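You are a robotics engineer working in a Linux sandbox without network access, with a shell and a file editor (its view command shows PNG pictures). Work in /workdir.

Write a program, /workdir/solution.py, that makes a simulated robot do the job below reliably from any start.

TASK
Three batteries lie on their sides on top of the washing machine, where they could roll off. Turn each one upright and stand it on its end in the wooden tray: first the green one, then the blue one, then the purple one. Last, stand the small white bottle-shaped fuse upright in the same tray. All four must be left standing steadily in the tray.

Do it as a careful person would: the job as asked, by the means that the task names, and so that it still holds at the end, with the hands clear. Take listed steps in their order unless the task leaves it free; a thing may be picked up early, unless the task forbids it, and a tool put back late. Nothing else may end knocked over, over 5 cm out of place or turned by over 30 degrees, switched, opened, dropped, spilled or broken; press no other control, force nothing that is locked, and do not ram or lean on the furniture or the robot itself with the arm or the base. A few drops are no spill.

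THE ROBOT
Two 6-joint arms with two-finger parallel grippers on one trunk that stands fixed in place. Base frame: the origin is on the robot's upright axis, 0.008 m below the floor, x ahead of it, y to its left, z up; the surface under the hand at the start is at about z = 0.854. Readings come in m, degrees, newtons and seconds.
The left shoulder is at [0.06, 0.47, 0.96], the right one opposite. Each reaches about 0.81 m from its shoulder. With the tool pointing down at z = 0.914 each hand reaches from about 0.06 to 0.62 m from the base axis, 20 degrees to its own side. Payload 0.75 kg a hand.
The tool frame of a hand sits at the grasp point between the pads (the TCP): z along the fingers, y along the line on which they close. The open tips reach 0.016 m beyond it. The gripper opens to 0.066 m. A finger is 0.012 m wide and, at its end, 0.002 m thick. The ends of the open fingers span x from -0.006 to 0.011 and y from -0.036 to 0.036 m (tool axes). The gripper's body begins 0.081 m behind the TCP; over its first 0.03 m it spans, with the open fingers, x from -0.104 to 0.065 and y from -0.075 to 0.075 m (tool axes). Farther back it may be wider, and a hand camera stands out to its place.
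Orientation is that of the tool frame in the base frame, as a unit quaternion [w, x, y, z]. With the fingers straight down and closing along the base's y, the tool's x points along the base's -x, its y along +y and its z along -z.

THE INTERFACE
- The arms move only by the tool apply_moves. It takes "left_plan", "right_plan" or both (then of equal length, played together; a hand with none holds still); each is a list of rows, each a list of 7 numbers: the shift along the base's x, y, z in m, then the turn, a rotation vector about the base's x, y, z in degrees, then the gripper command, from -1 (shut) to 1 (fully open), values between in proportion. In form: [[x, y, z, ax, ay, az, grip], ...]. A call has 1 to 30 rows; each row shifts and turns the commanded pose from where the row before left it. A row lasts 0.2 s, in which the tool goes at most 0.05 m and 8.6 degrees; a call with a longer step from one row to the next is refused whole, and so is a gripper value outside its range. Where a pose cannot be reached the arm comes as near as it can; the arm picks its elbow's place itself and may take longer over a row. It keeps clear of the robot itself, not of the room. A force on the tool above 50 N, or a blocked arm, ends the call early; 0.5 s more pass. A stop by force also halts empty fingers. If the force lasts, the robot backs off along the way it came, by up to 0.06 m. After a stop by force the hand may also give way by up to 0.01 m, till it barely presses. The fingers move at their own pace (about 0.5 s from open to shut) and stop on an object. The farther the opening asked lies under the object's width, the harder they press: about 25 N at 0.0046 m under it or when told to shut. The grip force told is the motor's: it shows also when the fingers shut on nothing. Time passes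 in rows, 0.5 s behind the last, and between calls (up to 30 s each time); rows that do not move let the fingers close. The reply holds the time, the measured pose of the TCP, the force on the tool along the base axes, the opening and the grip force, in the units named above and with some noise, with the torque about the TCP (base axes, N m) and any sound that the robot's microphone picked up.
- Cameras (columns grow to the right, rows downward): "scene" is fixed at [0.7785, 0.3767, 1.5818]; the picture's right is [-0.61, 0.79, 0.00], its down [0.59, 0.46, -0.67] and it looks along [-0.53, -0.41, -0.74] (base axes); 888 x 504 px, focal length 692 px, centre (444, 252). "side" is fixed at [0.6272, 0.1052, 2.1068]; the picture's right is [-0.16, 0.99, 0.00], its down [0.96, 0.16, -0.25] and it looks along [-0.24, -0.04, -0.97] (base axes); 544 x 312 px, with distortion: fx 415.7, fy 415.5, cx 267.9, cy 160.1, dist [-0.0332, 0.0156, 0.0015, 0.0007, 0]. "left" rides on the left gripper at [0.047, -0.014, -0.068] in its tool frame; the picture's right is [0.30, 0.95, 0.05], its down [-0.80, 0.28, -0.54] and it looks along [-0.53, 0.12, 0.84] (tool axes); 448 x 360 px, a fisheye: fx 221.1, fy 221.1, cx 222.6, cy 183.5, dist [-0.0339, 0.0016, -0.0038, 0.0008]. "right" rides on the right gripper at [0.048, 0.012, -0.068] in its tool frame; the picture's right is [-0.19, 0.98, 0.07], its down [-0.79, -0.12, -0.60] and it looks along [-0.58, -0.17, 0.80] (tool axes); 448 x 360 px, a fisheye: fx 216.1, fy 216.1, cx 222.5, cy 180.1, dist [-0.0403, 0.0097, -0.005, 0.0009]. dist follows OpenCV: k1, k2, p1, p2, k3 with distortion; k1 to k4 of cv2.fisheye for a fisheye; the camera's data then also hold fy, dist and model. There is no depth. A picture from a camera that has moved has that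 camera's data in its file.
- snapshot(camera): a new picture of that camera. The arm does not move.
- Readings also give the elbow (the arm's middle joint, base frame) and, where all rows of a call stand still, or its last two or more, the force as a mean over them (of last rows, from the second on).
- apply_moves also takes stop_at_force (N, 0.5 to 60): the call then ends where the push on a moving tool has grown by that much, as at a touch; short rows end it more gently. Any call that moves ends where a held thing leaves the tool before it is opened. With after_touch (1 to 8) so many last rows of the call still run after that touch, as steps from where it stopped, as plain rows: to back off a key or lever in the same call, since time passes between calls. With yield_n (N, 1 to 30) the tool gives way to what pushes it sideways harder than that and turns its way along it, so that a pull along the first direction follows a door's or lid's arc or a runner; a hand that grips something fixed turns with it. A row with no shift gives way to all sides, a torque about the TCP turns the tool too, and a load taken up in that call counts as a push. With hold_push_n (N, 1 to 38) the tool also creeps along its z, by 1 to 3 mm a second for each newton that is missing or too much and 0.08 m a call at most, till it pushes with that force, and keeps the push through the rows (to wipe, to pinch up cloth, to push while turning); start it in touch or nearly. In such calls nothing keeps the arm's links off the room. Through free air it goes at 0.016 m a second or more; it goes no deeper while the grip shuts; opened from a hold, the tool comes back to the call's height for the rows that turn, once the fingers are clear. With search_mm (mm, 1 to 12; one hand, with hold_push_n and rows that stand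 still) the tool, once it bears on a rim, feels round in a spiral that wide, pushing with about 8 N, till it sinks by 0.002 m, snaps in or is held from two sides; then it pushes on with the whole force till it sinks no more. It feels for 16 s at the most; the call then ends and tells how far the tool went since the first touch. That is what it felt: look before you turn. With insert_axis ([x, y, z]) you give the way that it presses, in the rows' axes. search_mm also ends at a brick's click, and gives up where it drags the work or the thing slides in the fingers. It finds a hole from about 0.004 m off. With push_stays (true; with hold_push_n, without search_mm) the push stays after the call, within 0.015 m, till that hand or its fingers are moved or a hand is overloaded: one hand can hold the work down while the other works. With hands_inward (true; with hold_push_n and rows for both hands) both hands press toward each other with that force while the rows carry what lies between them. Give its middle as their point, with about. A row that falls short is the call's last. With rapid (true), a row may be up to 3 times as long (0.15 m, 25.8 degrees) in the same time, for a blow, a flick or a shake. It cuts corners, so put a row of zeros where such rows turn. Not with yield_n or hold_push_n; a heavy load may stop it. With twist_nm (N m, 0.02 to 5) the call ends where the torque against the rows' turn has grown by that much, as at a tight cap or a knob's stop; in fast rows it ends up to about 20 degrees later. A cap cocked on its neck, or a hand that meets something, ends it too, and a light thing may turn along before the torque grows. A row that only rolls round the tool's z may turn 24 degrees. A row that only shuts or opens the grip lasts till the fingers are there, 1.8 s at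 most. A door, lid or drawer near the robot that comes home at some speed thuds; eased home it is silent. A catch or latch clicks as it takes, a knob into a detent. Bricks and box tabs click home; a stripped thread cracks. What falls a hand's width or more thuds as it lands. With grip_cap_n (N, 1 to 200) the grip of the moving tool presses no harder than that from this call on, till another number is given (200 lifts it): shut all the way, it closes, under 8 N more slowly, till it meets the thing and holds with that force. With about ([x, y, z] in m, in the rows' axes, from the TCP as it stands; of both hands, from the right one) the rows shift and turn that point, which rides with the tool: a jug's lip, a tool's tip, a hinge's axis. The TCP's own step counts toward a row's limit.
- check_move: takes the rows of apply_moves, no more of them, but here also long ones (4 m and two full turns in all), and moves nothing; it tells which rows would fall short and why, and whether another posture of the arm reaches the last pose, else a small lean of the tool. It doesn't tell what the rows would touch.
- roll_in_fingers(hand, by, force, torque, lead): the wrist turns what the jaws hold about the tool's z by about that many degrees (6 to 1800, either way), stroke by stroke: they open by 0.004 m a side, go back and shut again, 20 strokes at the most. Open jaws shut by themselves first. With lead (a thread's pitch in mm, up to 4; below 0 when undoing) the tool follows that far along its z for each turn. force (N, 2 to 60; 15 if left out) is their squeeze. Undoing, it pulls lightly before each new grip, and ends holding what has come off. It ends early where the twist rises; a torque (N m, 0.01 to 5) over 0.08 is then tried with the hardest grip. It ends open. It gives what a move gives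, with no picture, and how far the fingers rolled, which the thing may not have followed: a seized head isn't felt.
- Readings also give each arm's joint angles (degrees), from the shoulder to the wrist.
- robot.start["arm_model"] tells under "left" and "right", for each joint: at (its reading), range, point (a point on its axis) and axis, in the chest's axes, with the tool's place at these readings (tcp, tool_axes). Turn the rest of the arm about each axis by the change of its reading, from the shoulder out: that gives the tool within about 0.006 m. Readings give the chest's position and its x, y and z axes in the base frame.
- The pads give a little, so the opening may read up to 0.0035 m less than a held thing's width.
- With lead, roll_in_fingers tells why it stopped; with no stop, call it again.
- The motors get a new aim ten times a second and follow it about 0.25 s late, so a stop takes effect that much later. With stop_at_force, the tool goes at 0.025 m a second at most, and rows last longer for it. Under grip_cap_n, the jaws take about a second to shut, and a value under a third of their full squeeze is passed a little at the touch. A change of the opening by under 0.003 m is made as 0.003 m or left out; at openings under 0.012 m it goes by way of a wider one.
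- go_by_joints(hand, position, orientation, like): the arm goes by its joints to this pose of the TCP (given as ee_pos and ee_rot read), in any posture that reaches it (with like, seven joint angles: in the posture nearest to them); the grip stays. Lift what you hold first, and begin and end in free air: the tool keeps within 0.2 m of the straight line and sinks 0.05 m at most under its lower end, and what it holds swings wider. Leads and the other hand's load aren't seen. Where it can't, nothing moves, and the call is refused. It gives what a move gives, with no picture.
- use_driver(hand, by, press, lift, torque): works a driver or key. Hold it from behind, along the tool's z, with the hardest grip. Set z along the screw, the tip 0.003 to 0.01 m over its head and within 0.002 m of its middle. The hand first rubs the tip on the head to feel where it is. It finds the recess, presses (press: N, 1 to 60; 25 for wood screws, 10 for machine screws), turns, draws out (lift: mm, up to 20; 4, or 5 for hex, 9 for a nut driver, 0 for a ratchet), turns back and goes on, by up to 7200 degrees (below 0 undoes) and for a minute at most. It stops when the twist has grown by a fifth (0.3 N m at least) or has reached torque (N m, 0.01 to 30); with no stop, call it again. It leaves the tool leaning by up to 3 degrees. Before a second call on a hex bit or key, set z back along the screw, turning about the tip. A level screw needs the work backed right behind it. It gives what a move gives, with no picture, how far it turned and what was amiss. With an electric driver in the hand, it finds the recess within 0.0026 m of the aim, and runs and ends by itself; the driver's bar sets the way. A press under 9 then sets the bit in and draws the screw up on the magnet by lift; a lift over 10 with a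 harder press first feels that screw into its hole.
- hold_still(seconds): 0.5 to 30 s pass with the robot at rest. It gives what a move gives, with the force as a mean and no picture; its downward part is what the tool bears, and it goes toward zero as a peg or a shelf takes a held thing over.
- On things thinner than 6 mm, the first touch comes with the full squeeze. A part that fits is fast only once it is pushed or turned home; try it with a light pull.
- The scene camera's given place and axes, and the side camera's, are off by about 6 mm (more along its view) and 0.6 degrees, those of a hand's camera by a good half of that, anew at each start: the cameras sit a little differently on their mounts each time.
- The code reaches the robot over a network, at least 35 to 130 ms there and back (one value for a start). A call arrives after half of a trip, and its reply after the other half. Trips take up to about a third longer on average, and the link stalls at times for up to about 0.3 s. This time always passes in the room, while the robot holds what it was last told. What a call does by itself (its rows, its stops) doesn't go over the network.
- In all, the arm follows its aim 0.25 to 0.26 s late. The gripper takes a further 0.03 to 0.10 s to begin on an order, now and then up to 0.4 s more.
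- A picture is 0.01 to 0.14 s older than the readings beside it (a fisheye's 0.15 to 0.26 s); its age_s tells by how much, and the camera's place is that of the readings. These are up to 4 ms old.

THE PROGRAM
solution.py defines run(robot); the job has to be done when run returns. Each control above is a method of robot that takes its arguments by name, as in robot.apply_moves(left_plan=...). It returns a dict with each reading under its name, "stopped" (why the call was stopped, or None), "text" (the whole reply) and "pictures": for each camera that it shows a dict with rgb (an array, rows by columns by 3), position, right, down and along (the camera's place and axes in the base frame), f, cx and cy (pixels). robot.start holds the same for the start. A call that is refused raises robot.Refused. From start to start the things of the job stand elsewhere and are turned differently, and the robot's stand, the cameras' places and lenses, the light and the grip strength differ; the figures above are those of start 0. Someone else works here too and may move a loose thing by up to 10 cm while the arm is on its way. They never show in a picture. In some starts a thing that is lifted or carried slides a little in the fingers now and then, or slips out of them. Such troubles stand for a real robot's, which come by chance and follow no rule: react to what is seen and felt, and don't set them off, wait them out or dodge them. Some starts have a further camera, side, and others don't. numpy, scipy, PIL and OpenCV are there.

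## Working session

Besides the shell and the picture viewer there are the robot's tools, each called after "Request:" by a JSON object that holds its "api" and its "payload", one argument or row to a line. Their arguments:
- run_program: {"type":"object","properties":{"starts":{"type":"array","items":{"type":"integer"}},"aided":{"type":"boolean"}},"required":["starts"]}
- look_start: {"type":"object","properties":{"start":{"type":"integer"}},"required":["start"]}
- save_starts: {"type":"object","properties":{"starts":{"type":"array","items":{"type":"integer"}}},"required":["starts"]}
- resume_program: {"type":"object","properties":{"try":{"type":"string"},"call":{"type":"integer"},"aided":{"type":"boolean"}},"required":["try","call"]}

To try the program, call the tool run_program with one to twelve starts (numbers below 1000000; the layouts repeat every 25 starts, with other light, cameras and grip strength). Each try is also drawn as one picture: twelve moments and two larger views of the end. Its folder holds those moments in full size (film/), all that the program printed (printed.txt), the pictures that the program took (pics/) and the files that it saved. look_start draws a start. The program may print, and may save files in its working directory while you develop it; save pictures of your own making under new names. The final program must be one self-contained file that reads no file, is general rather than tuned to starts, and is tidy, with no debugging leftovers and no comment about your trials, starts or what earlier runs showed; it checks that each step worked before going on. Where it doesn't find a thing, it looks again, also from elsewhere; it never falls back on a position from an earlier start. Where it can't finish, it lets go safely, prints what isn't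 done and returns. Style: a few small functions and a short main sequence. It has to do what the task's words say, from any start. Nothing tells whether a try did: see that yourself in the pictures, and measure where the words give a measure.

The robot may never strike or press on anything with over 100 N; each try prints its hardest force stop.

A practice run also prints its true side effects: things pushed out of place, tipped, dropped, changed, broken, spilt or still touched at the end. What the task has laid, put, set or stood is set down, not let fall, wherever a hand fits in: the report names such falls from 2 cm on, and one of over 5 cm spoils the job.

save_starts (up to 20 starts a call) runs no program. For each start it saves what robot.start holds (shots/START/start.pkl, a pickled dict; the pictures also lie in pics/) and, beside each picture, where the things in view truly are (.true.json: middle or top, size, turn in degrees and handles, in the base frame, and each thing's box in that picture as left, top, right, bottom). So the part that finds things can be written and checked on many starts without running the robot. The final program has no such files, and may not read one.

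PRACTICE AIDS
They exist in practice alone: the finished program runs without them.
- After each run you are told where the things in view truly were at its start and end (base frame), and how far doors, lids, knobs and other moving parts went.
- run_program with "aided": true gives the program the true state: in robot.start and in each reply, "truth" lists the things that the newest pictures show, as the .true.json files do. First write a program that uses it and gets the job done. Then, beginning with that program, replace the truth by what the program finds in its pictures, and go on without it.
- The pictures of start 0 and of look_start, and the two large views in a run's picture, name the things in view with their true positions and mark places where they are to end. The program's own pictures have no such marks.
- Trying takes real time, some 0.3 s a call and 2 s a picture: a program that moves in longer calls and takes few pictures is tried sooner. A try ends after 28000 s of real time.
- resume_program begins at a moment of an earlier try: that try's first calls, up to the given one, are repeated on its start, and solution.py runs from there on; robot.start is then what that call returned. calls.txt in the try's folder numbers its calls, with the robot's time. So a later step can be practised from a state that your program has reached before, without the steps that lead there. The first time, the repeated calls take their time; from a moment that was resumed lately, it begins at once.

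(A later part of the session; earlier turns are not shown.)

```bash
cd /workdir; wc src/*; cat src/1_base.py src/2_view.py
```

```text
  190  1013  6979 src/1_base.py
  203  1220 10665 src/2_view.py
  227  1287 11698 src/3_world.py
   86   528  4360 src/4_plan.py
   87   438  4176 src/5_arm.py
  160   718  7034 src/6_job.py
   87   443  3876 src/9_debug.py
 1040  5647 48788 total
"""Stand three batteries and a bottle fuse upright in the wooden tray.

A lying thing is gripped with the hand leaning over its head, so that a quarter turn of the hand
brings it upright. Where no arm can grip it like that, it is first laid down in a better place.
The errors of joints and cameras are estimated on the way, from outlines in the pictures.

Lengths are in mm, angles in degrees, and poses are 4x4 matrices.
"""
from collections import namedtuple
from functools import cache
from itertools import product

import cv2
import numpy as np
from numpy.linalg import inv, norm
from scipy import ndimage
from scipy.interpolate import interp1d
from scipy.spatial.distance import cdist
from scipy.spatial.transform import Rotation

CELLS = ("green", "blue", "purple")
ORDER = (*CELLS, "fuse")
HUES = {"green": (68, 165), "blue": (192, 245), "purple": (252, 332), "tray": (15, 55)}
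WORK_AREA = np.array([[250, -450], [880, 450]])
NOMINAL_TOP, CLUTTER_BEGINS = 850, 500
TRAY_HALF, TRAY_RIM, TRAY_FLOOR = np.array([95, 65]), 24.5, 3.7
SLOTS = np.array(list(product((-60, 0, 60), (-30, 30), [0])))

SIDE = {"left": -1, "right": 1}
UPPER_ARM, FOREARM, HAND, UPPER_ARM_BEND = 305.9, 300, 199.7, 11.3
JOINT_RANGE = np.array([[-60, -60, 36, -165, 13, -168], [150, 64, 150, 165, 120, 168]])
FRICTION_BAND = np.array([0.1, 1.05, 0.25, 0.1, 0.15, 0.05])
SAG = 0.04
FULL_GAP, EMPTY_GAP, FINGER_ROOM = 66, 5, 13
LOOKOUTS = ((490, -140, -35), (570, -45, 45), (450, 0, 10), (600, 45, 45), (510, 140, -35))
WORTH_A_DETOUR = 15
GRIP_POINT = np.array([1, 0, 11])

JOINT_ERROR = np.array([1.5, 1, 1.5, 4, 2.5, 3])
JOINT_PLAY = np.array([0.06, 0.08, 0.1, 0.25, 0.25, 0.25])
MOUNT_ERROR = np.array([6, 6, 9, 0.6, 0.6, 0.6])
FREE_ON_TOP = np.array([4, 4, 0.05, 0.05, 0.05, 5])
FREE_IN_HAND = np.array([2, 0.4, 2, 1, 5, 1])


class Setback(Exception):
    """A step did not work out."""


# Geometry

def unit(v):
    return v / (norm(v, axis=-1, keepdims=True) + 1e-12)


def pose(shift=(0, 0, 0), turn=(0, 0, 0)):
    matrix = np.eye(4)
    matrix[:3, :3] = cv2.Rodrigues(np.radians(turn))[0]
    matrix[:3, 3] = shift
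    return matrix


def apply(matrix, points):
    return points @ matrix[:3, :3].T + matrix[:3, 3]


def nudged(matrix, shift=(0, 0, 0), turn=(0, 0, 0)):
    """The pose shifted, and turned about its own origin, in its parent's axes."""
    return pose(matrix[:3, 3] + shift, turn) @ pose(-matrix[:3, 3]) @ matrix


def raised(matrix, height):
    return pose((0, 0, height)) @ matrix


def difference(start, end):
    """The shift and turn that nudge start onto end."""
    turn = Rotation.from_matrix(end[:3, :3] @ start[:3, :3].T).as_rotvec(degrees=True)
    return end[:3, 3] - start[:3, 3], turn


def angle(x, y):
    return np.degrees(np.arctan2(y, x))


def grid(*axes):
    return np.stack(np.meshgrid(*axes, indexing="ij"), axis=-1).astype(float)


def is_upright(place):
    return place[2, 2] > 0.9


def hand_pose(point, heading, tilt):
    """Tool pose that grips at point, the fingers tilted from straight down toward heading."""
    return pose(point, (0, 0, heading)) @ pose(turn=(0, 180 - tilt, 0)) @ pose(-GRIP_POINT)


def shoulder(hand):
    return np.array([60, -470 * SIDE[hand], 960])


def forward(hand, q):
    side = SIDE[hand]
    arm = pose(shoulder(hand), (0, 0, side * q[0])) @ pose(turn=(0, q[1] + UPPER_ARM_BEND, 0))
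    arm = arm @ pose((0, 0, UPPER_ARM), (0, q[2] - 90 - UPPER_ARM_BEND, 0))
    arm = arm @ pose((FOREARM, 0, 0), (side * q[3], 0, 0)) @ pose(turn=(0, q[4] + 90, 0))
    return arm @ pose((0, 0, HAND), (0, 0, side * q[5]))


def inverse(hand, tool):
    """Joint angles for a tool pose; beyond its reach the arm comes out straight."""
    wrist = tool[:3, 3] - HAND * tool[:3, 2] - shoulder(hand)
    cosine = (wrist @ wrist - UPPER_ARM ** 2 - FOREARM ** 2) / (2 * UPPER_ARM * FOREARM)
    bend = np.arccos(min(cosine, 1))
    waist = angle(*wrist[:2])
    rise = angle(norm(wrist[:2]), wrist[2])
    rise += angle(UPPER_ARM + FOREARM * np.cos(bend), FOREARM * np.sin(bend))
    rest = pose(turn=(0, rise - np.degrees(bend), 0)) @ pose(turn=(0, 0, -waist)) @ tool
    return np.array([
        SIDE[hand] * waist, 90 - rise - UPPER_ARM_BEND, np.degrees(bend) + UPPER_ARM_BEND,
        SIDE[hand] * angle(-rest[2, 2], rest[1, 2]), angle(rest[0, 2], norm(rest[1:3, 2])),
        SIDE[hand] * angle(-rest[0, 0], rest[0, 1])])


# Shapes. A thing's z runs from its foot to its head; a battery's hull is its coloured sleeve.

Shape = namedtuple("Shape", "hull radius foot head grip")
RING = 32


def turned_body(*profile):
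    turn = np.linspace(0, 2 * np.pi, RING, endpoint=False)
    return np.array([[r * np.cos(t), r * np.sin(t), z] for z, r in profile for t in turn])


def tray_hull():
    corners = turned_body((0, 6.5), (TRAY_RIM, 7))
    corners[:, :2] += np.where(corners[:, :2] < 0, -1, 1) * (TRAY_HALF - 7)
    return corners


def finger(gap, side, lengths):
    """Corners of a finger's cross sections at these distances from its tip, in the tool frame."""
    return np.array([[x, side * (gap / 2 + y), 16.8 - length] for length in lengths
                     for x in (-2.6 - 0.351 * length, 7.45 + 0.192 * length)
                     for y in (0.2 + 0.095 * length, 1.2 + 0.464 * length)])


def balls(centres, radius):
    return np.c_[centres, np.full(len(centres), radius)]


def moved(matrix, body):
    return np.c_[apply(matrix, body[:, :3]), body[:, 3]]


def lowest(body):
    return np.min(body[:, 2] - body[:, 3])


def clearance(body, obstacles):
    """The least distance between two sets of balls; the obstacles reach down to the top."""
    above = (body[:, 2:3] - obstacles[:, 2]).clip(0)
    return np.min(np.hypot(cdist(body[:, :2], obstacles[:, :2]), above) - body[:, 3:] - obstacles[:, 3])


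def safe_level(body, obstacles, margin):
    """The height at which a body's lowest point must be for it to pass over the obstacles."""
    reach = (body[:, 3:] + obstacles[:, 3] + margin) ** 2 - cdist(body[:, :2], obstacles[:, :2]) ** 2
    lifts = obstacles[:, 2] + np.sqrt(reach.clip(0)) - body[:, 2:3]
    return lowest(body) + np.max(lifts, where=reach > 0, initial=-1000)


@cache
def gripper(gap):
    """Balls (x, y, z, radius) that cover the fingers, the cameras, the rail and the wrist."""
    fingers = [finger(gap, side, (0, 5, 11, 18, 26, 35, 45, 57, 70)) for side in (-1, 1)]
    return np.r_[balls(np.concatenate(fingers), 0), HOUSING, HOUSING * [1, -1, 1, 1]]


HOUSING = np.array([[-100, 11, -103, 13], [-104, 11, -114, 14], [-78, 11, -92, 14], [-50, 0, -115, 28],
                    [0, 55, -98, 26], [0, 20, -98, 28], [54, 14, -79, 18], [0, 0, -145, 42],
                    [0, 0, -200, 48]])
CELL = Shape(turned_body((-19, 6.7), (-18.4, 7.15), (19, 7.15)), 7.15, -19, 30.3, 14)
FUSE = Shape(turned_body((-15, 9.6), (-12, 11), (13, 11), (26.5, 4)), 11, -15, 27, 7)
SHAPES = {"tray": Shape(tray_hull(), 65, 0, TRAY_RIM, 0), "fuse": FUSE,
          **dict.fromkeys(CELLS, CELL)}


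# Pictures

def sample(image, pixels, outside=0):
    flat = pixels.reshape(-1, pixels.shape[-2], 2).astype(np.float32)
    values = cv2.remap(image, flat, None, cv2.INTER_LINEAR, borderValue=outside)
    return values.reshape(pixels.shape[:-1] + image.shape[2:])


def morph(mask, operation, size):
    kernel = cv2.getStructuringElement(cv2.MORPH_ELLIPSE, (size, size))
    return cv2.morphologyEx(mask.astype(np.uint8), operation, kernel).astype(np.float32)


class View:
    """A picture with its lens, and maps of how much each pixel looks like each thing."""

    def __init__(self, camera, picture):
        self.camera, self.focal = camera, picture["f"]
        self.fisheye = picture.get("model") == "fisheye"
        self.distortion = np.array(picture.get("dist", [0] * 5), float)
        self.lens = np.array([[self.focal, 0, picture["cx"] - 0.5],
                              [0, picture.get("fy", self.focal), picture["cy"] - 0.5], [0, 0, 1]])
        rgb = cv2.GaussianBlur(picture["rgb"].astype(np.float32), (0, 0), 0.6) + 1
        paleness = rgb.min(axis=2)
        self.rgb = rgb / np.median(rgb[paleness >= np.percentile(paleness, 80)], axis=0)
        hue, saturation, value = cv2.split(cv2.cvtColor(self.rgb, cv2.COLOR_RGB2HSV))
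        vivid = (saturation > 0.28) & (saturation * value > 0.09)
        self.shade = np.log(self.rgb.mean(axis=2))
        self.hidden = morph((value < 0.27) & ~vivid, cv2.MORPH_OPEN, 5)
        self.like = {name: morph(vivid & (low < hue) & (hue < high), cv2.MORPH_CLOSE, 5)
                     for name, (low, high) in HUES.items()}
        self.like["finger"] = np.float32(value < 0.35)
        self.like["vivid"] = morph(vivid, cv2.MORPH_DILATE, 5)
        self.like["plain"] = np.float32((value > 0.3) & ~vivid)
        self.like["fuse"] = self.creaminess()

    def creaminess(self):
        """Pale pixels that are yellower than the top around them, or that lie amid wood."""
        plain = morph(self.like["plain"], cv2.MORPH_ERODE, 5)

        def around(image, weight, size):
            return (cv2.GaussianBlur(image * weight, (0, 0), size)
                    / (cv2.GaussianBlur(weight, (0, 0), size) + 1e-6))

        yellow = around(np.log(self.rgb[..., 0] / self.rgb[..., 2]), plain, 1)
        usual = plain * (abs(yellow - around(yellow, plain, 25)) < 0.03)
        cream = np.clip((yellow - around(yellow, usual, 20) - 0.01) / 0.05, 0, 1) * plain
        amid_wood = morph(self.like["tray"], cv2.MORPH_CLOSE, 31) * self.like["plain"]
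        return np.maximum(cream, amid_wood)

    def pixels(self, points):
        """Where points of the camera's frame appear."""
        off_axis = norm(points[..., :2], axis=-1, keepdims=True)
        radius = np.minimum(np.arctan2(off_axis, points[..., 2:]), 1.5)
        terms = self.distortion[::-1] if self.fisheye else self.distortion[[4, 1, 0]]
        radius = radius if self.fisheye else np.tan(radius)
        flat = unit(points[..., :2]) * radius * np.polyval([*terms, 1], radius ** 2)
        return flat * np.diag(self.lens)[:2] + self.lens[:2, 2]

    def rays(self, pixels):
        undistort = cv2.fisheye.undistortPoints if self.fisheye else cv2.undistortPoints
        flat = undistort(pixels[:, None].astype(float), self.lens, self.distortion)[:, 0]
        return unit(np.c_[flat, np.ones(len(flat))])

    def shows(self, pixels):
        return sample(self.hidden, pixels, outside=1) < 0.1

    def paint(self, image, hull, value, border):
        corners = self.pixels(self.outline(None, hull)[0] @ hull).astype(np.int32)
        cv2.fillPoly(image, [corners], value)
        cv2.polylines(image, [corners], True, value, border)

    def outline(self, name, hull):
        """Weights that mix a hull's corners into points on its outline, and the normals there."""
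        axis = unit(hull[-RING:].mean(axis=0) - hull[:RING].mean(axis=0))
        depth = -axis if name == "tray" else unit(hull.mean(axis=0))
        across = unit(np.cross(depth, [0.31, 0.77, 0.56]))
        flat = np.c_[hull @ across, hull @ np.cross(depth, across)] / (hull @ depth)[:, None]
        loop = cv2.convexHull(np.float32(flat), returnPoints=False)[:, 0]
        loop = np.r_[loop, loop[0]]
        run = np.r_[0, np.cumsum(norm(np.diff(hull[loop], axis=0), axis=1))]
        stops = np.linspace(0, run[-1], 160 if name == "tray" else 48, endpoint=False)
        share, edge = np.modf(np.interp(stops, run, np.arange(len(loop))))
        ends = np.array([loop[edge.astype(int)], loop[edge.astype(int) + 1]])
        along = hull[ends[1]] - hull[ends[0]]
        if name in CELLS and hull[-1] @ axis < 0:
            # Seen from its head, a sleeve ends at the near half of its rim: the cap hides the rest.
            rim = ends.min(axis=0) >= len(hull) - RING
            ends[:, rim] = len(hull) - RING + (ends[:, rim] + RING // 2) % RING
        first, second = np.eye(len(hull))[ends]
        mix = first + share[:, None] * (second - first)
        tangent = unit(self.pixels(mix @ hull + 0.1 * unit(along)) - self.pixels(mix @ hull))
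        return mix, np.c_[tangent[:, 1], -tangent[:, 0]]

    def edges(self, name, pixels, normals, reach):
        """How far out along each normal the thing's edge lies; NaN where there is none in reach."""
        steps = np.arange(-reach.max() - 6, reach.max() + 6, 0.5)
        lines = pixels[:, None] + steps[:, None] * normals[:, None]
        contrast = norm(np.gradient(sample(self.rgb, lines), axis=1), axis=2)
        like = sample(self.like[name], lines)
        drop = ndimage.correlate1d(like, np.sign(np.arange(7, -8, -1)) / 7, axis=1)
        if name == "fuse":
            pale_inside = np.roll(sample(self.like["plain"], lines), 5, axis=1)
            drop = pale_inside * (0.3 * drop + contrast / (contrast + 0.008))
        remoteness = abs(steps) / reach[:, None]
        rows = np.arange(len(pixels))
        rough = np.argmax(np.where(remoteness <= 1, drop - 0.2 * remoteness, -1), axis=1)
        sharp = np.argmax(contrast * (abs(steps - steps[rough, None]) <= 1.5), axis=1)
        weight = (contrast - contrast[rows, sharp, None] / 2).clip(1e-9)
        offset = np.average(np.broadcast_to(steps, weight.shape), axis=1,
                            weights=weight * (abs(steps - steps[sharp, None]) <= 1.5))
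        found = (drop[rows, rough] > 0.55) & self.shows(lines[rows, sharp + 7])
        return np.where(found, offset, np.nan)

    def match(self, name, hull, shifts):
        """How well the picture shows the thing, from 0 to about 1, at each shift of its hull."""
        mix, normals = self.outline(name, hull)
        centre = hull.mean(axis=0)
        scale = self.focal / norm(centre)
        moves = (self.pixels(centre + shifts) - self.pixels(centre))[:, None]
        pixels = self.pixels(mix @ hull) + moves
        margin = normals * max(1.5, scale * (12 if name == "tray" else 3.5))
        drop = sample(self.like[name], pixels - margin) - sample(self.like[name], pixels + margin)
        if name == "fuse":
            tip = self.pixels(hull[-RING:].mean(axis=0)) + moves
            halo = np.median(sample(self.shade, tip + 1.8 * margin), axis=1, keepdims=True)
            step = sample(self.rgb, pixels - normals) - sample(self.rgb, pixels + normals)
            drop = 0.7 * drop + drop.mean(axis=1, keepdims=True).clip(0, 0.3) * (
                np.tanh(norm(step, axis=2) / 0.15) + np.tanh((halo - sample(self.shade, tip)) * 4))
        return np.mean(drop * self.shows(pixels - margin), axis=1).clip(0)


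class Belief:
    """Jointly Gaussian corrections, kept in named blocks."""

    def __init__(self):
        self.mean, self.cov, self.blocks = np.zeros(0), np.zeros((0, 0)), {}

    def __getitem__(self, key):
        return self.mean[self.blocks[key]]

    def fade(self, key, spread, keep=0):
        """Draw a block toward zero with this spread, keeping a share of what is known of it."""
        if key not in self.blocks:
            self.blocks[key] = len(self.mean) + np.arange(len(spread))
            self.mean = np.pad(self.mean, (0, len(spread)))
            self.cov = np.pad(self.cov, (0, len(spread)))
        index = self.blocks[key]
        self.mean[index] *= keep
        self.cov[index] *= keep
        self.cov[:, index] *= keep
        self.cov[index, index] += (1 - keep ** 2) * np.square(spread)

    def slopes(self, function, index):
        base, columns = function(), []
        for i in index:
            self.mean[i] += 0.01
            columns.append((function() - base) / 0.01)
            self.mean[i] -= 0.01
        return np.array(columns).T

    def fit(self, view, name, hull, keys):
        """Pull hull() onto the picture's edges. Keep the result if most of the outline fits.

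        Returns whether it did, or None where too little of the outline is in view.
        """
        keys = [*keys, (view.camera, "bloom")]
        index = np.concatenate([self.blocks[key] for key in dict.fromkeys(keys)])
        before, cov = self.mean.copy(), self.cov[np.ix_(index, index)]
        for shrink in (1, 0.6, 0.3, 0.12, 0.04, 0):
            mix, normals = view.outline(name, hull())
            points = mix @ hull()

            def predicted():
                return view.pixels(mix @ hull()) + normals * (self[keys[-1]] - 0.3) * (name != "finger")

            slopes = self.slopes(lambda: np.sum(predicted() * normals, axis=1), index)
            noise = np.hypot(0.7, 0.3 * view.focal / norm(points, axis=1))
            doubt = shrink * np.sqrt(np.sum(slopes @ cov * slopes, axis=1)).clip(0, 18)
            offset = view.edges(name, predicted(), normals, np.minimum(3 * (noise + doubt), 60))
            found = np.isfinite(offset)
            miss = np.nan_to_num(offset)
            wanted = miss + slopes @ (self.mean - before)[index]
            for _ in range(4):
                weight = found / (1 + (miss / (noise + doubt)) ** 2) / (2 * noise + doubt / 2) ** 2
                firmness = inv(cov) + slopes.T * weight @ slopes
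                change = np.linalg.solve(firmness, slopes.T * weight @ wanted)
                miss = wanted - slopes @ change
            self.mean[index] = before[index] + change
        shown = found | view.shows(predicted() + 4 * normals) & view.shows(predicted() - 4 * normals)
        good = found & (abs(miss) < 2 * noise)
        self.mean = before
        DEBUG('fit', locals())
        if shown.sum() < 14:
            return None
        if good.sum() < 0.55 * shown.sum():
            return False
        gain = self.cov[:, index] @ inv(cov)
        self.mean += gain @ change
        self.cov += gain @ (inv(firmness) - cov) @ gain.T
        return True
```

```bash
cd /workdir; cat src/3_world.py src/4_plan.py
```

```text
class World:
    """Where the hands, the cameras and the things are believed to be."""

    def __init__(self, start):
        self.belief, self.reading = Belief(), start
        self.mounts, self.places, self.holder, self.head_signs = {}, {}, {}, {}
        self.clutter, self.bare_spots = np.zeros((0, 4)), []
        self.belief.fade("top", [10])
        for name in SHAPES:
            self.belief.fade((name, "size"), [1])
        for hand in SIDE:
            self.belief.fade((hand, "offset"), JOINT_ERROR)
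            self.belief.fade((hand, "play"), JOINT_PLAY)
        for camera, picture in start["pictures"].items():
            axes = Rotation.from_matrix(np.c_[picture["right"], picture["down"], picture["along"]])
            mount = pose(1000 * np.array(picture["position"]), axes.as_rotvec(degrees=True))
            self.mounts[camera] = inv(self.read_tool(camera)) @ mount if camera in SIDE else mount
            self.belief.fade((camera, "mount"), MOUNT_ERROR * (0.55 if camera in SIDE else 1))
            self.belief.fade((camera, "bloom"), [0.25])

    @property
    def top(self):
        return NOMINAL_TOP + self.belief["top"][0]

    def gap(self, hand):
        return 1000 * self.reading[f"{hand}_finger_gap"]

    def joints(self, hand):
        return np.delete(self.reading[f"{hand}_joint angles"], 2)

    def joint_errors(self, hand):
        return self.belief[hand, "offset"] + self.belief[hand, "play"]

    def read_tool(self, hand):
        turn = Rotation.from_quat(np.roll(self.reading[f"{hand}_ee_rot"], -1))
        return pose(1000 * np.array(self.reading[f"{hand}_ee_pos"]), turn.as_rotvec(degrees=True))

    def tool(self, hand):
        q = self.joints(hand)
        error = inv(forward(hand, q)) @ forward(hand, q + self.joint_errors(hand))
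        return self.read_tool(hand) @ error

    def eye(self, camera):
        mount = self.mounts[camera] @ pose(*self.belief[camera, "mount"].reshape(2, 3))
        return self.tool(camera) @ mount if camera in SIDE else mount

    def support(self, name):
        return self.tool(self.holder[name]) if name in self.holder else pose((0, 0, self.top))

    def place(self, name):
        return self.support(name) @ nudged(self.places[name], *self.belief[name].reshape(2, 3))

    def shape(self, name):
        scale = 1 + self.belief[name, "size"][0] / 100
        return Shape(*(np.multiply(part, scale) for part in SHAPES[name]))

    def load(self, hand):
        return next((name for name, holder in self.holder.items() if holder == hand), None)

    def in_tray(self, xy, margin=0):
        local = apply(inv(self.place("tray")), np.array([*xy, self.top]))
        return bool(np.all(abs(local[:2]) < TRAY_HALF + margin))

    def is_done(self, name):
        if name not in self.places or name in self.holder:
            return False
        return is_upright(self.place(name)) and self.in_tray(self.place(name)[:2, 3], -10)

    def resting(self, name, xy, heading, upright):
        """The pose of a thing that stands or lies at xy."""
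        shape = self.shape(name)
        ground = self.top + TRAY_FLOOR * (name != "tray" and self.in_tray(xy))
        height = -shape.foot if upright else shape.radius
        return pose((*xy, ground + height), (0, 0, heading)) @ pose(turn=(0, 0 if upright else 90, 0))

    def body(self, name):
        """Balls that cover a thing, or the tray's rim, in its own frame."""
        shape = self.shape(name)
        if name == "tray":
            corners = (TRAY_HALF - 4) * [[1, 1], [1, -1], [-1, -1], [-1, 1]]
            rim = np.linspace(corners, np.roll(corners, 1, axis=0), 24).reshape(-1, 2)
            return balls(np.insert(rim, 2, TRAY_RIM - 3, axis=1), 4)
        heights = np.linspace(shape.foot + shape.radius, shape.head - shape.radius, 5)
        return balls(np.outer(heights, [0, 0, 1]), shape.radius)

    def obstacles(self, hand, name):
        """Balls over all that a hand must keep off while it handles the named thing."""
        bodies = [moved(self.tool(other), gripper(FULL_GAP)) for other in SIDE if hand and other != hand]
        for other in self.places.keys() - {name}:
            may_topple = other != "tray" and is_upright(self.place(other))
            bodies.append(moved(self.place(other), self.body(other)) + [0, 0, 0, 5 * may_topple])
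        return np.concatenate([self.clutter, *bodies])

    def take_reading(self, hand, reading):
        before, self.reading = self.joints(hand), reading
        keep = np.exp(-norm(self.joints(hand) - before) / 60)
        self.belief.fade((hand, "play"), JOINT_PLAY, keep)

    def put(self, name, place, hand=None):
        """Start over with a rough pose for a thing, at rest or in a hand."""
        self.holder.pop(name, None)
        if hand:
            self.holder[name] = hand
        self.places[name] = inv(self.support(name)) @ place
        self.belief.fade(name, FREE_IN_HAND if hand else FREE_ON_TOP)

    def view(self, camera, picture):
        """Take in a picture. The fingers in it tell how a hand's camera sits on its bracket."""
        view = View(camera, picture)
        self.belief.fade((camera, "bloom"), [0.25], keep=0.7)
        if camera in SIDE:
            def hull(side, length):
                corners = finger(self.gap(camera), side, (0, length))
                return apply(inv(self.eye(camera)) @ self.tool(camera), corners)

            for side in (-1, 1) if self.gap(camera) > FULL_GAP - 1 else ():
                self.belief.fit(view, "finger", lambda: hull(side, 37), [(camera, "mount")])
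            for side in (-1, 1):
                view.paint(view.hidden, hull(side, 70), 1, 3)
        return view

    def track(self, view, name):
        """Refine a thing's pose, and with it the camera's and the arm's, by its outline."""
        def hull():
            return apply(inv(self.eye(view.camera)) @ self.place(name), self.shape(name).hull)

        hands = [hand for hand in SIDE if hand in (view.camera, self.holder.get(name))]
        keys = ["top", name, (name, "size"), (view.camera, "mount")]
        fits = self.belief.fit(view, name, hull, keys + list(product(hands, ("offset", "play"))))
        if fits and name in CELLS and name not in self.holder and not is_upright(self.place(name)):
            self.weigh_ends(view, name)
        return fits

    def confirm(self, view, name):
        """Track a thing in a hand's view; failing that, grant the arm more play and try again."""
        fits = self.track(view, name)
        if fits is False:
            self.belief.fade((view.camera, "play"), 4 * JOINT_PLAY)
            return self.track(view, name)
        return fits

    def weigh_ends(self, view, name):
        """Collect signs of which end a lying battery's cap is on: it is bright beside its shadow."""
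        axis, centre = (inv(self.eye(view.camera)) @ self.place(name))[:3, 2:].T
        across = unit(np.cross(centre, axis))
        sides = np.array([6.8 * np.cross(across, axis), 8.2 * across, -8.2 * across])
        ends = np.outer([1, -1], [22, 23.5, 25])[..., None] * axis
        pixels = view.pixels(centre + sides[:, None, None] + ends)
        if view.shows(pixels).all():
            ridge, *flanks = sample(view.shade, pixels).mean(axis=2)
            head, foot = ridge - np.minimum(*flanks)
            self.head_signs[name] += np.tanh((head - foot) / 0.15) * min(view.focal / norm(centre), 1)
            DEBUG('ends', locals())
        if self.head_signs[name] < 0:
            self.head_signs[name] *= -1
            self.places[name] = self.places[name] @ pose(turn=(180, 0, 0))

    def guesses(self, view, name):
        """Poses that might explain the patches of a thing's colour in a picture."""
        shape, eye = SHAPES[name], self.eye(view.camera)
        area = np.prod(np.sort(np.ptp(shape.hull, axis=0))[1:])
        patches = np.uint8(view.like[name] > 0.5)
        for contour in cv2.findContours(patches, cv2.RETR_LIST, cv2.CHAIN_APPROX_NONE)[0]:
            rays = view.rays(contour[:, 0]) @ eye[:3, :3].T
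            if len(rays) < 8 or rays[:, 2].max() > -0.05:
                continue
            for upright in (True,) if name == "tray" else (True, False):
                height = np.ptp(shape.hull[:, 2]) / 2 if upright else shape.radius
                distances = (self.top + height - eye[2, 3]) / rays[:, 2:]
                xy, sides, heading = cv2.minAreaRect(np.float32(eye[:2, 3] + distances * rays[:, :2]))
                seen = (cv2.contourArea(contour) + len(rays) / 2) * (distances.mean() / view.focal) ** 2
                if 0.2 < seen / area < 2.5 and np.all((WORK_AREA[0] < xy) & (xy < WORK_AREA[1])):
                    heading += 90 * (sides[1] > sides[0])
                    for flip in (0, 180) if name == "fuse" and not upright else (0,):
                        yield self.resting(name, xy, heading + flip, upright)

    def search(self, views, name):
        """The pose of a thing that the pictures agree on best, or None. Its last pose wins a near tie."""
        steps = np.arange(-12, 13, 2)
        shifts = grid(steps, steps, [0]).reshape(-1, 3)
        eyes = [inv(self.eye(view.camera)) for view in views]
        guesses = [(guess, 1 if is_upright(guess) != (name in CELLS) else 0.85)
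                   for view in views for guess in self.guesses(view, name)]
        if name in self.places:
            guesses.append((self.place(name), 1.6 if self.is_done(name) and name in ORDER else 1.1))
        best, best_score = None, 0.4 + 0.1 * len(views)
        for guess, weight in guesses:
            scores = weight * sum(
                view.match(name, apply(eye @ guess, SHAPES[name].hull), shifts @ eye[:3, :3].T)
                for view, eye in zip(views, eyes))
            DEBUG('guess', locals())
            if scores.max() > best_score:
                best, best_score = nudged(guess, shifts[scores.argmax()]), scores.max()
        return best

    def find(self, views, name):
        """Search for a thing anywhere in the pictures and refine its pose. Tells if it was found."""
        found = self.search(views, name)
        if found is None:
            return False
        if name not in self.places or norm(difference(self.place(name), found)) > 12:
            self.head_signs[name] = 0
        self.put(name, found)
        return any([self.track(view, name) for view in views])

    def map_surroundings(self, views):
        """Find the space that other things take up, and bare spots of the top round the tray."""
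        space = grid(*(np.arange(*ends, 12) for ends in WORK_AREA.T), self.top + np.arange(0, 280, 25))
        coloured = plain = 0
        for view in views:
            to_camera = inv(self.eye(view.camera))
            foreign = view.like["vivid"].copy()
            for name in self.places:
                view.paint(foreign, apply(to_camera @ self.place(name), self.shape(name).hull), 0, 9)
            pixels = view.pixels(apply(to_camera, space))
            coloured += view.shows(pixels) & (sample(foreign, pixels) > 0.5)
            plain += view.shows(pixels) & (sample(foreign, pixels) < 0.5)
        filled = (coloured > 1) & (plain == 0) & (space[..., 0] > CLUTTER_BEGINS)
        filled &= np.cumsum(filled - 0.5, axis=2) >= 0
        summits = filled[..., 1:] & (np.cumsum(filled[..., :0:-1], axis=2)[..., ::-1] == 1)
        self.clutter = balls(space[:, :, 1:][summits], 25)
        bare = morph((plain[..., 0] > 1) & (coloured[..., 0] == 0), cv2.MORPH_ERODE, 7)
        self.bare_spots = [xy for xy in space[::3, ::3, 0, :2][bare[::3, ::3] > 0]
                           if self.in_tray(xy, 115) and not self.in_tray(xy, 35)]
        DEBUG('map', locals())


# Planning. A hold is the pose of the tool in the frame of the thing.

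Move = namedtuple("Move", "hand source hold target")


def width_held(shape, hold):
    endwise = abs(hold[2, 1]) > 0.7
    return shape.head - shape.foot if endwise else 2 * shape.radius


class Planner:
    """Finds the safest way to bring one thing into the tray, if need be by way of bare spots."""

    def __init__(self, world, name):
        self.world, self.name, self.shape = world, name, world.shape(name)
        self.obstacles = {hand: world.obstacles(hand, name) for hand in SIDE}

    def cost(self, hand, hold, place):
        """The cost of holding the thing like that at this pose; infinite where it can't be done."""
        tool = place @ hold
        q = inverse(hand, tool) - self.world.joint_errors(hand)
        slack = np.minimum(q - JOINT_RANGE[0], JOINT_RANGE[1] - q)
        if slack.min() < 0 or lowest(moved(tool, HOUSING)) < self.world.top + 8:
            return np.inf
        room = clearance(moved(tool, gripper(width_held(self.shape, hold) + FINGER_ROOM)), self.obstacles[hand])
        DEBUG('cost', locals())
        return np.sum(10 / (slack + 2)) + 60 / (room + 3) if room > -2 else np.inf

    def table(self, options, places):
        return np.array([[self.cost(*option, place) for place in places] for option in options])

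    def holds(self, upright):
        if upright:
            return [hand_pose((0, 0, self.shape.grip), 0, tilt) for tilt in (0, 15, 30, 38, 45)]
        options = [*product([self.shape.grip], [0], (-36, -39, -42)),
                   *product((-7, 5, 15), (0, 180), (-30, -15, 0, 15, 33))]
        return [pose(turn=(0, -90, 0)) @ hand_pose((grip, 0, 0), heading, tilt)
                for grip, heading, tilt in options]

    def targets(self, spots, upright, step):
        """Resting poses at these spots, and the cost of leaving the thing at each."""
        places = [self.world.resting(self.name, xy, heading, upright)
                  for xy in spots for heading in range(0, 360, step)]
        body, others = self.world.body(self.name), self.world.obstacles(None, self.name)
        rooms = [clearance(moved(place, body), others) for place in places]
        return places, np.array([40 / room if room > 12 else np.inf for room in rooms])

    def slots(self):
        """Standing poses in the tray. The far ones come first, to leave the way to the others open."""
        tray = self.world.place("tray")
        places, costs = self.targets(apply(tray, SLOTS)[:, :2], True, 10)
        waiting = sum(not self.world.is_done(name) for name in ORDER) - 1
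        return places, costs + [waiting * (tray[0, 3] - place[0, 3]) / 100 for place in places]

    def best_move(self, options, first, upright):
        """The index of the best (hand, hold), given the cost of taking each, and where to go with it."""
        places, rest = self.slots()
        onward = direct = self.table(options, places) + rest
        if np.min(first + direct.min(axis=1)) > WORTH_A_DETOUR:
            spots, rest = self.targets(self.world.bare_spots, upright, 30)
            places, via = places + spots, self.table(options, spots)
            for _ in range(2):
                later = np.min(via + onward.min(axis=1, keepdims=True), axis=0)
                onward = np.c_[direct, via + rest + later]
        total = first + onward.min(axis=1)
        DEBUG('plan', locals())
        if np.isinf(total.min()):
            raise Setback(f"no hand can bring the {self.name} one to the tray")
        return total.argmin(), places[onward[total.argmin()].argmin()]

    def plan(self):
        place = self.world.place(self.name)
        upright = is_upright(place)
        sources = [place @ pose(turn=(0, 0, turn)) for turn in range(0, 360, 10 if upright else 360)]
        options = list(product(SIDE, self.holds(upright)))
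        first = self.table(options, sources)
        best, target = self.best_move(options, first.min(axis=1), upright)
        return Move(options[best][0], sources[first[best].argmin()], options[best][1], target)

    def new_target(self):
        """Where to go with the thing as it now sits in a hand."""
        hand = self.world.holder[self.name]
        options = [(hand, inv(self.world.place(self.name)) @ self.world.tool(hand))]
        return self.best_move(options, 0, self.name not in CELLS)[1]
```

```bash
cd /workdir; cat src/5_arm.py src/6_job.py src/9_debug.py dev/build.py
```

```text
class Arm:
    """Brings one hand to true poses, in spite of its joints' errors and friction."""

    def __init__(self, robot, world, hand):
        self.robot, self.world, self.hand = robot, world, hand
        self.lead, self.opening = np.zeros(6), FULL_GAP

    @property
    def tool(self):
        return self.world.tool(self.hand)

    def body(self, tool):
        """Balls that cover the gripper and its load at this pose."""
        world, load = self.world, self.world.load(self.hand)
        parts = [moved(inv(self.tool) @ world.place(load), world.body(load))] if load else []
        return moved(tool, np.concatenate([gripper(round(world.gap(self.hand))), *parts]))

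    def play(self, steps):
        """Take these steps and come to rest."""
        steps = np.r_[steps, np.zeros((2, 6))] / [1000, 1000, 1000, 1, 1, 1]
        rows = np.insert(steps, 6, 2 * self.opening / FULL_GAP - 1, axis=1).tolist()
        for first in range(0, len(rows), 30):
            reply = self.robot.apply_moves(**{f"{self.hand}_plan": rows[first:first + 30]})
            self.world.take_reading(self.hand, reply)
            if reply["stopped"]:
                raise Setback(f"the {self.hand} arm was stopped: {reply['stopped']}")

    def open_to(self, gap):
        self.opening = min(gap, FULL_GAP)
        self.play(np.zeros((1, 6)))

    def steps(self, joints):
        """The tool's steps between these joint angles. It is aimed higher the farther it reaches."""
        poses = [forward(self.hand, q) for q in joints]
        poses = [raised(tool, SAG * norm(tool[:2, 3] - shoulder(self.hand)[:2])) for tool in poses]
        return np.array([np.r_[difference(*pair)] for pair in zip(poses, poses[1:])])

    def follow(self, path, stride):
        """Move through these poses. Each joint's command leads by what its friction holds back."""
        errors = self.world.joint_errors(self.hand)
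        joints = [inverse(self.hand, tool) - errors for tool in (self.tool, *path)]
        commands = [joints[0] + self.lead]
        for before, after in zip(joints, joints[1:]):
            self.lead = np.clip(self.lead + 10 * (after - before), -FRICTION_BAND, FRICTION_BAND)
            commands += [before + self.lead, after + self.lead]
        rows = np.max(norm(self.steps(commands).reshape(-1, 2, 3), axis=2) / [stride, 7], axis=1)
        clock = np.cumsum([0, *(rows + 1e-6)])
        ticks = np.linspace(0, clock[-1], int(clock[-1]) + 2)
        self.play(self.steps(interp1d(clock, commands, axis=0)(ticks)))
        DEBUG('follow', locals())

    def settle(self, target, tries=3, stride=8):
        for _ in range(tries):
            self.follow([target], stride)
            miss = norm(difference(self.tool, target))
            if miss < 1.2:
                break
        if miss > 8:
            raise Setback(f"the {self.hand} hand doesn't get where it should")

    def rise_to(self, level):
        lift = self.world.top + level - lowest(self.body(self.tool))
        if lift > 0:
            self.follow([raised(self.tool, part) for part in np.linspace(0, lift, 5)[1:]], 10)

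    def travel(self, target):
        """Go by the joints, with hand and load just high enough to pass over everything."""
        obstacles = self.world.obstacles(self.hand, self.world.load(self.hand))
        ends = (self.tool, target)
        path = [forward(self.hand, q) for q in np.linspace(*(inverse(self.hand, end) for end in ends), 30)]
        bodies = [self.body(tool) for tool in path]
        levels = np.array([lowest(body) for body in bodies])
        ramp = np.linspace(levels[0], levels[-1], len(path)).clip(self.world.top + 25)
        needed = ndimage.maximum_filter1d([safe_level(body, obstacles, 18) for body in bodies], 5)
        DEBUG('travel', locals())
        self.follow([*map(raised, path, np.maximum(ramp, needed) - levels), target], 25)

    def park(self):
        side = SIDE[self.hand]
        target = hand_pose((280, -300 * side, 1020), 50 * side, 36)
        if norm(difference(self.tool, target)) > 40:
            self.rise_to(70)
            self.travel(target)
        if self.opening < FULL_GAP:
            self.open_to(FULL_GAP)


class Job:
    """The steps of the work. Each raises Setback where it finds that it hasn't worked."""

    def __init__(self, robot):
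        self.robot, self.world = robot, World(robot.start)
        self.arms = {hand: Arm(robot, self.world, hand) for hand in SIDE}
        self.fixed_cameras = [camera for camera in robot.start["pictures"] if camera not in SIDE]
        self.calibrated = False

    def snapshot(self, camera):
        picture = self.robot.snapshot(camera=camera)["pictures"][camera]
        DEBUG('snapshot', locals())
        return self.world.view(camera, picture)

    def look_around(self, hand):
        """Take a hand toward the middle of the top, and yield its views in several postures."""
        world = self.world
        middle = world.place("tray")[:2, 3] if "tray" in world.places else WORK_AREA.mean(axis=0)
        toward = unit(middle - shoulder(hand)[:2])
        for reach, turn, tilt in LOOKOUTS:
            point = (*(shoulder(hand)[:2] + reach * toward), world.top + 95)
            self.arms[hand].travel(hand_pose(point, angle(*toward) + turn, tilt))
            yield self.snapshot(hand)

    def calibrate(self):
        """Learn each arm's joint errors from how the things look in several postures."""
        for hand, arm in self.arms.items():
            for view in self.look_around(hand):
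                for name in ("tray", *CELLS):
                    self.world.track(view, name)
            arm.park()
        self.calibrated = True

    def survey(self):
        """With the empty hands out of the way, find everything; if need be, from closer by."""
        world, free = self.world, [hand for hand in SIDE if not self.world.load(hand)]
        for hand in free:
            self.arms[hand].park()
        views = [self.snapshot(camera) for camera in (*self.fixed_cameras, *SIDE)]
        missing = [name for name in ("tray", *ORDER) if name not in world.holder and not world.find(views, name)]
        DEBUG('survey', locals())
        if world.holder:
            return
        if "tray" not in missing:
            world.map_surroundings(views)
        for hand in free:
            for view in self.look_around(hand) if missing else ():
                missing = [name for name in missing if not world.find([view], name)]
                if not missing:
                    break
            self.arms[hand].park()
        if missing:
            raise Setback(f"can't find: {', '.join(missing)}")

    def aim(self, name, move, cameras):
        """Look at a thing from just above it. Return the tool pose that grips it."""
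        world = self.world
        views = [self.snapshot(camera) for camera in (move.hand, *cameras)]
        if not world.confirm(views[0], name):
            raise Setback(f"the {name} one isn't where it was seen before")
        shift, turn = difference(move.source, world.place(name))
        turn *= not is_upright(move.source)
        if norm([shift, turn]) > 12:
            raise Setback(f"the {name} one doesn't lie as it seemed to")
        return nudged(move.source, shift, turn) @ move.hold

    def pick(self, name, move):
        world, arm = self.world, self.arms[move.hand]
        width = width_held(world.shape(name), move.hold)
        body = moved(move.source, world.body(name))
        clear = np.max(body[:, 2] + body[:, 3]) + 10 - apply(move.source @ move.hold, GRIP_POINT)[2]
        arm.travel(raised(move.source @ move.hold, clear + 35))
        grasp = self.aim(name, move, ())
        arm.open_to(width + FINGER_ROOM)
        arm.settle(raised(grasp, clear))
        arm.settle(self.aim(name, move, ()), tries=2)
        arm.open_to(0)
        DEBUG('gripped', locals())
        if not width - 5 < world.gap(move.hand) < width + 2:
            raise Setback(f"the fingers missed the {name} one")
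        place = inv(arm.tool) @ world.place(name)
        world.put(name, arm.tool @ nudged(place, (0, -place[1, 3], 0)), move.hand)

    def check_load(self, hand):
        """Measure how the thing sits in the fingers now. Return the view."""
        world, name, view = self.world, self.world.load(hand), self.snapshot(hand)
        if world.gap(hand) < EMPTY_GAP:
            raise Setback(f"the {name} one has slipped out")
        for _ in range(3):
            before = world.place(name)
            world.put(name, before, hand)
            world.track(view, name)
            if norm(difference(before, world.place(name))) < 3:
                break
        DEBUG('load', locals())
        return view

    def set_down(self, name):
        """Take the held thing to a slot in the tray, or else to a bare spot, and leave it there."""
        world, hand = self.world, self.world.holder[name]
        self.check_load(hand)
        target = Planner(world, name).new_target()
        arm, by_tray = self.arms[hand], inv(world.place("tray")) @ target

        def over_target(height):
            return raised(world.place("tray") @ by_tray @ inv(world.place(name)) @ arm.tool, height)

        arm.travel(over_target(35))
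        for height, tries, stride in ((7, 3, 8), (-2.5, 2, 2)):
            if world.confirm(self.check_load(hand), "tray") is False and world.in_tray(target[:2, 3]):
                raise Setback("the tray isn't where it was seen before")
            arm.settle(over_target(height), tries, stride)
        DEBUG('down', locals())
        self.release(hand)

    def release(self, hand):
        world, name = self.world, self.world.load(hand)
        if name:
            place = world.place(name)
            world.put(name, world.resting(name, place[:2, 3], angle(*place[:2, 2]), is_upright(place)))
        self.arms[hand].open_to(world.gap(hand) + FINGER_ROOM)

    def recover(self):
        """After a setback, open a hand that has lost or missed its thing, and lift a loaded one."""
        for hand, arm in self.arms.items():
            if self.world.load(hand) and self.world.gap(hand) > EMPTY_GAP:
                arm.rise_to(35)
            elif arm.opening == 0:
                self.release(hand)

    def advance(self):
        """Look, and do the next step. Tells if the job is done."""
        self.recover()
        self.survey()
        if not self.calibrated:
            self.calibrate()
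            self.survey()
        waiting = [name for name in (*self.world.holder, *ORDER) if not self.world.is_done(name)]
        for name in waiting[:1]:
            if name not in self.world.holder:
                move = Planner(self.world, name).plan()
                DEBUG('move', locals())
                self.pick(name, move)
            self.set_down(name)
        return not waiting


def run(robot):
    job = Job(robot)
    setbacks = 0
    for _ in range(20):
        try:
            if job.advance():
                return
        except Setback as setback:
            print("Setback:", setback)
            setbacks += 1
            if setbacks > 4:
                break
    print("Not done:", ", ".join(name for name in ORDER if not job.world.is_done(name)))


# ---- development only
import pickle as _pk, copy as _cp, sys as _sys, traceback as _tb
np.set_printoptions(suppress=True, linewidth=200, formatter={'float': lambda x: '%.1f' % x})
_LOG, _TXT, _FITS, _STATE = [], [], [], {}


def _say(*a):
    _TXT.append(' '.join(map(str, a)))


def _world(w):
    d = dict(w.__dict__); d['reading'] = {k: v for k, v in w.reading.items() if k not in ('pictures', 'arm_model')}
    d['belief'] = dict(w.belief.__dict__)
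    return _cp.deepcopy(d)


def _caller():
    return '/'.join(f.name for f in _tb.extract_stack() if f.name in ('survey', 'calibrate', 'pick', 'set_down', 'check_load', 'recover', 'travel', 'settle', 'rise_to', 'park', 'let_go'))


def DEBUG(k, l):
    w = _STATE.get('w')
    if k == 'snapshot':
        w = _STATE['w'] = l['self'].world
        _LOG.append(dict(kind='snap', camera=l['camera'], picture=l['picture'], world=_world(w), where=_caller(), truth=_STATE.get('truth')))
        _say('#%d' % sum(e['kind'] == 'snap' for e in _LOG[:-1]), 't=%.0f' % w.reading['time'], l['camera'], _caller())
    elif k == 'fit':
        sh, go = l['shown'].sum(), l['good'].sum()
        if sh >= 14: _TXT[-1] += ' %s %d/%d' % (l['name'][:3], go, sh)
    elif k == 'ends':
        _TXT[-1] += '(%+.2f)' % (l['head'] - l['foot'])
    elif k == 'follow':
        a = l['self']; e = difference(l['path'][-1], a.tool)
        _say('   ', _caller(), a.hand[0], 'rows', len(l['ticks']) - 1, 'err', e[0], e[1])
    elif k == 'travel':
        _say('    travel level max %.0f' % (np.maximum(l['ramp'], l['needed']).max() - l['self'].world.top))
    elif k == 'survey':
        _say('SURVEY top %.1f' % w.top, *['%s %s %.0f%s s%.1f' % (n, w.place(n)[:2, 3], angle(*w.place(n)[:2, 0 if n == 'tray' else 2]), 'U' * int(is_upright(w.place(n))), w.head_signs.get(n, 0)) for n in w.places], 'missing', l['missing'], 'clutter', len(w.clutter), 'spots', len(w.bare_spots))
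        _say('   offsets', w.belief['left', 'offset'], w.belief['right', 'offset'], 'sizes', np.array([w.belief[n, 'size'][0] for n in SHAPES]))
    elif k == 'plan':
        _STATE['cost'] = l['total'].min()
    elif k == 'move':
        m = l['move']; t = m.source @ m.hold
        s = '%s %s cost %.0f tilt %.0f -> %s%s' % (l['name'], m.hand, _STATE['cost'], np.degrees(np.arcsin(-t[2, 0])), m.target[:2, 3].round(), 'T' * w.in_tray(m.target[:2, 3]))
        _say('MOVE', s)
    elif k == 'gripped':
        _say('    gap %.1f' % w.gap(l['move'].hand))
    elif k == 'load':
        h = l['hand']; p = inv(w.tool(h)) @ w.place(l['name'])
        _say('    in hand', p[:3, 3], 'pivot %.1f' % angle(p[2, 2], p[0, 2]), 'skew %.1f' % np.degrees(p[1, 2]), 'gap %.1f' % w.gap(h), 'at', w.place(l['name'])[:3, 3], 'tilt %.1f' % np.degrees(np.arccos(w.place(l['name'])[2, 2])))
    elif k == 'down':
        if 'truth' in l['self'].robot.start: l['self'].snapshot(l['hand'])


class _Spy:
    def __init__(self, robot):
        self.robot, self.start, self.Refused = robot, robot.start, robot.Refused

    def apply_moves(self, **k):
        r = self.robot.apply_moves(**k)
        _LOG.append(dict(kind='move', args=k, reply={a: b for a, b in r.items() if a != 'pictures'}))
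        extra = [x for x in r['text'].split('\n') if not x.startswith(('time', 'left', 'right', 'chest'))]
        if extra: _say('    !!', extra)
        return r

    def snapshot(self, **k):
        r = self.robot.snapshot(**k); _STATE['truth'] = r.get('truth')
        return r


_run, _print = run, print


def print(*a):
    _say('>>', *a); _print(*a)


def run(robot):
    try:
        _run(_Spy(robot))
    finally:
        for e in _LOG:
            if e['kind'] == 'snap': e['picture'] = dict(e['picture'], rgb=cv2.imencode('.png', np.asarray(e['picture']['rgb'], np.uint8))[1])
        _pk.dump(_LOG, open('log.pkl', 'wb'))
        open('trace.txt', 'w').write('\n'.join(_TXT) + '\n')
import sys,glob,re
final=len(sys.argv)>1
s=''.join(open(f).read() for f in sorted(glob.glob('/workdir/src/[0-%d]*.py'%(8 if final else 9))))
if final: s=re.sub(r'\n *DEBUG\(.*','',s)
open(sys.argv[1] if final else '/workdir/solution.py','w').write(s); print(len(s.split('\n')),'lines')
compile(s,'solution','exec')
```

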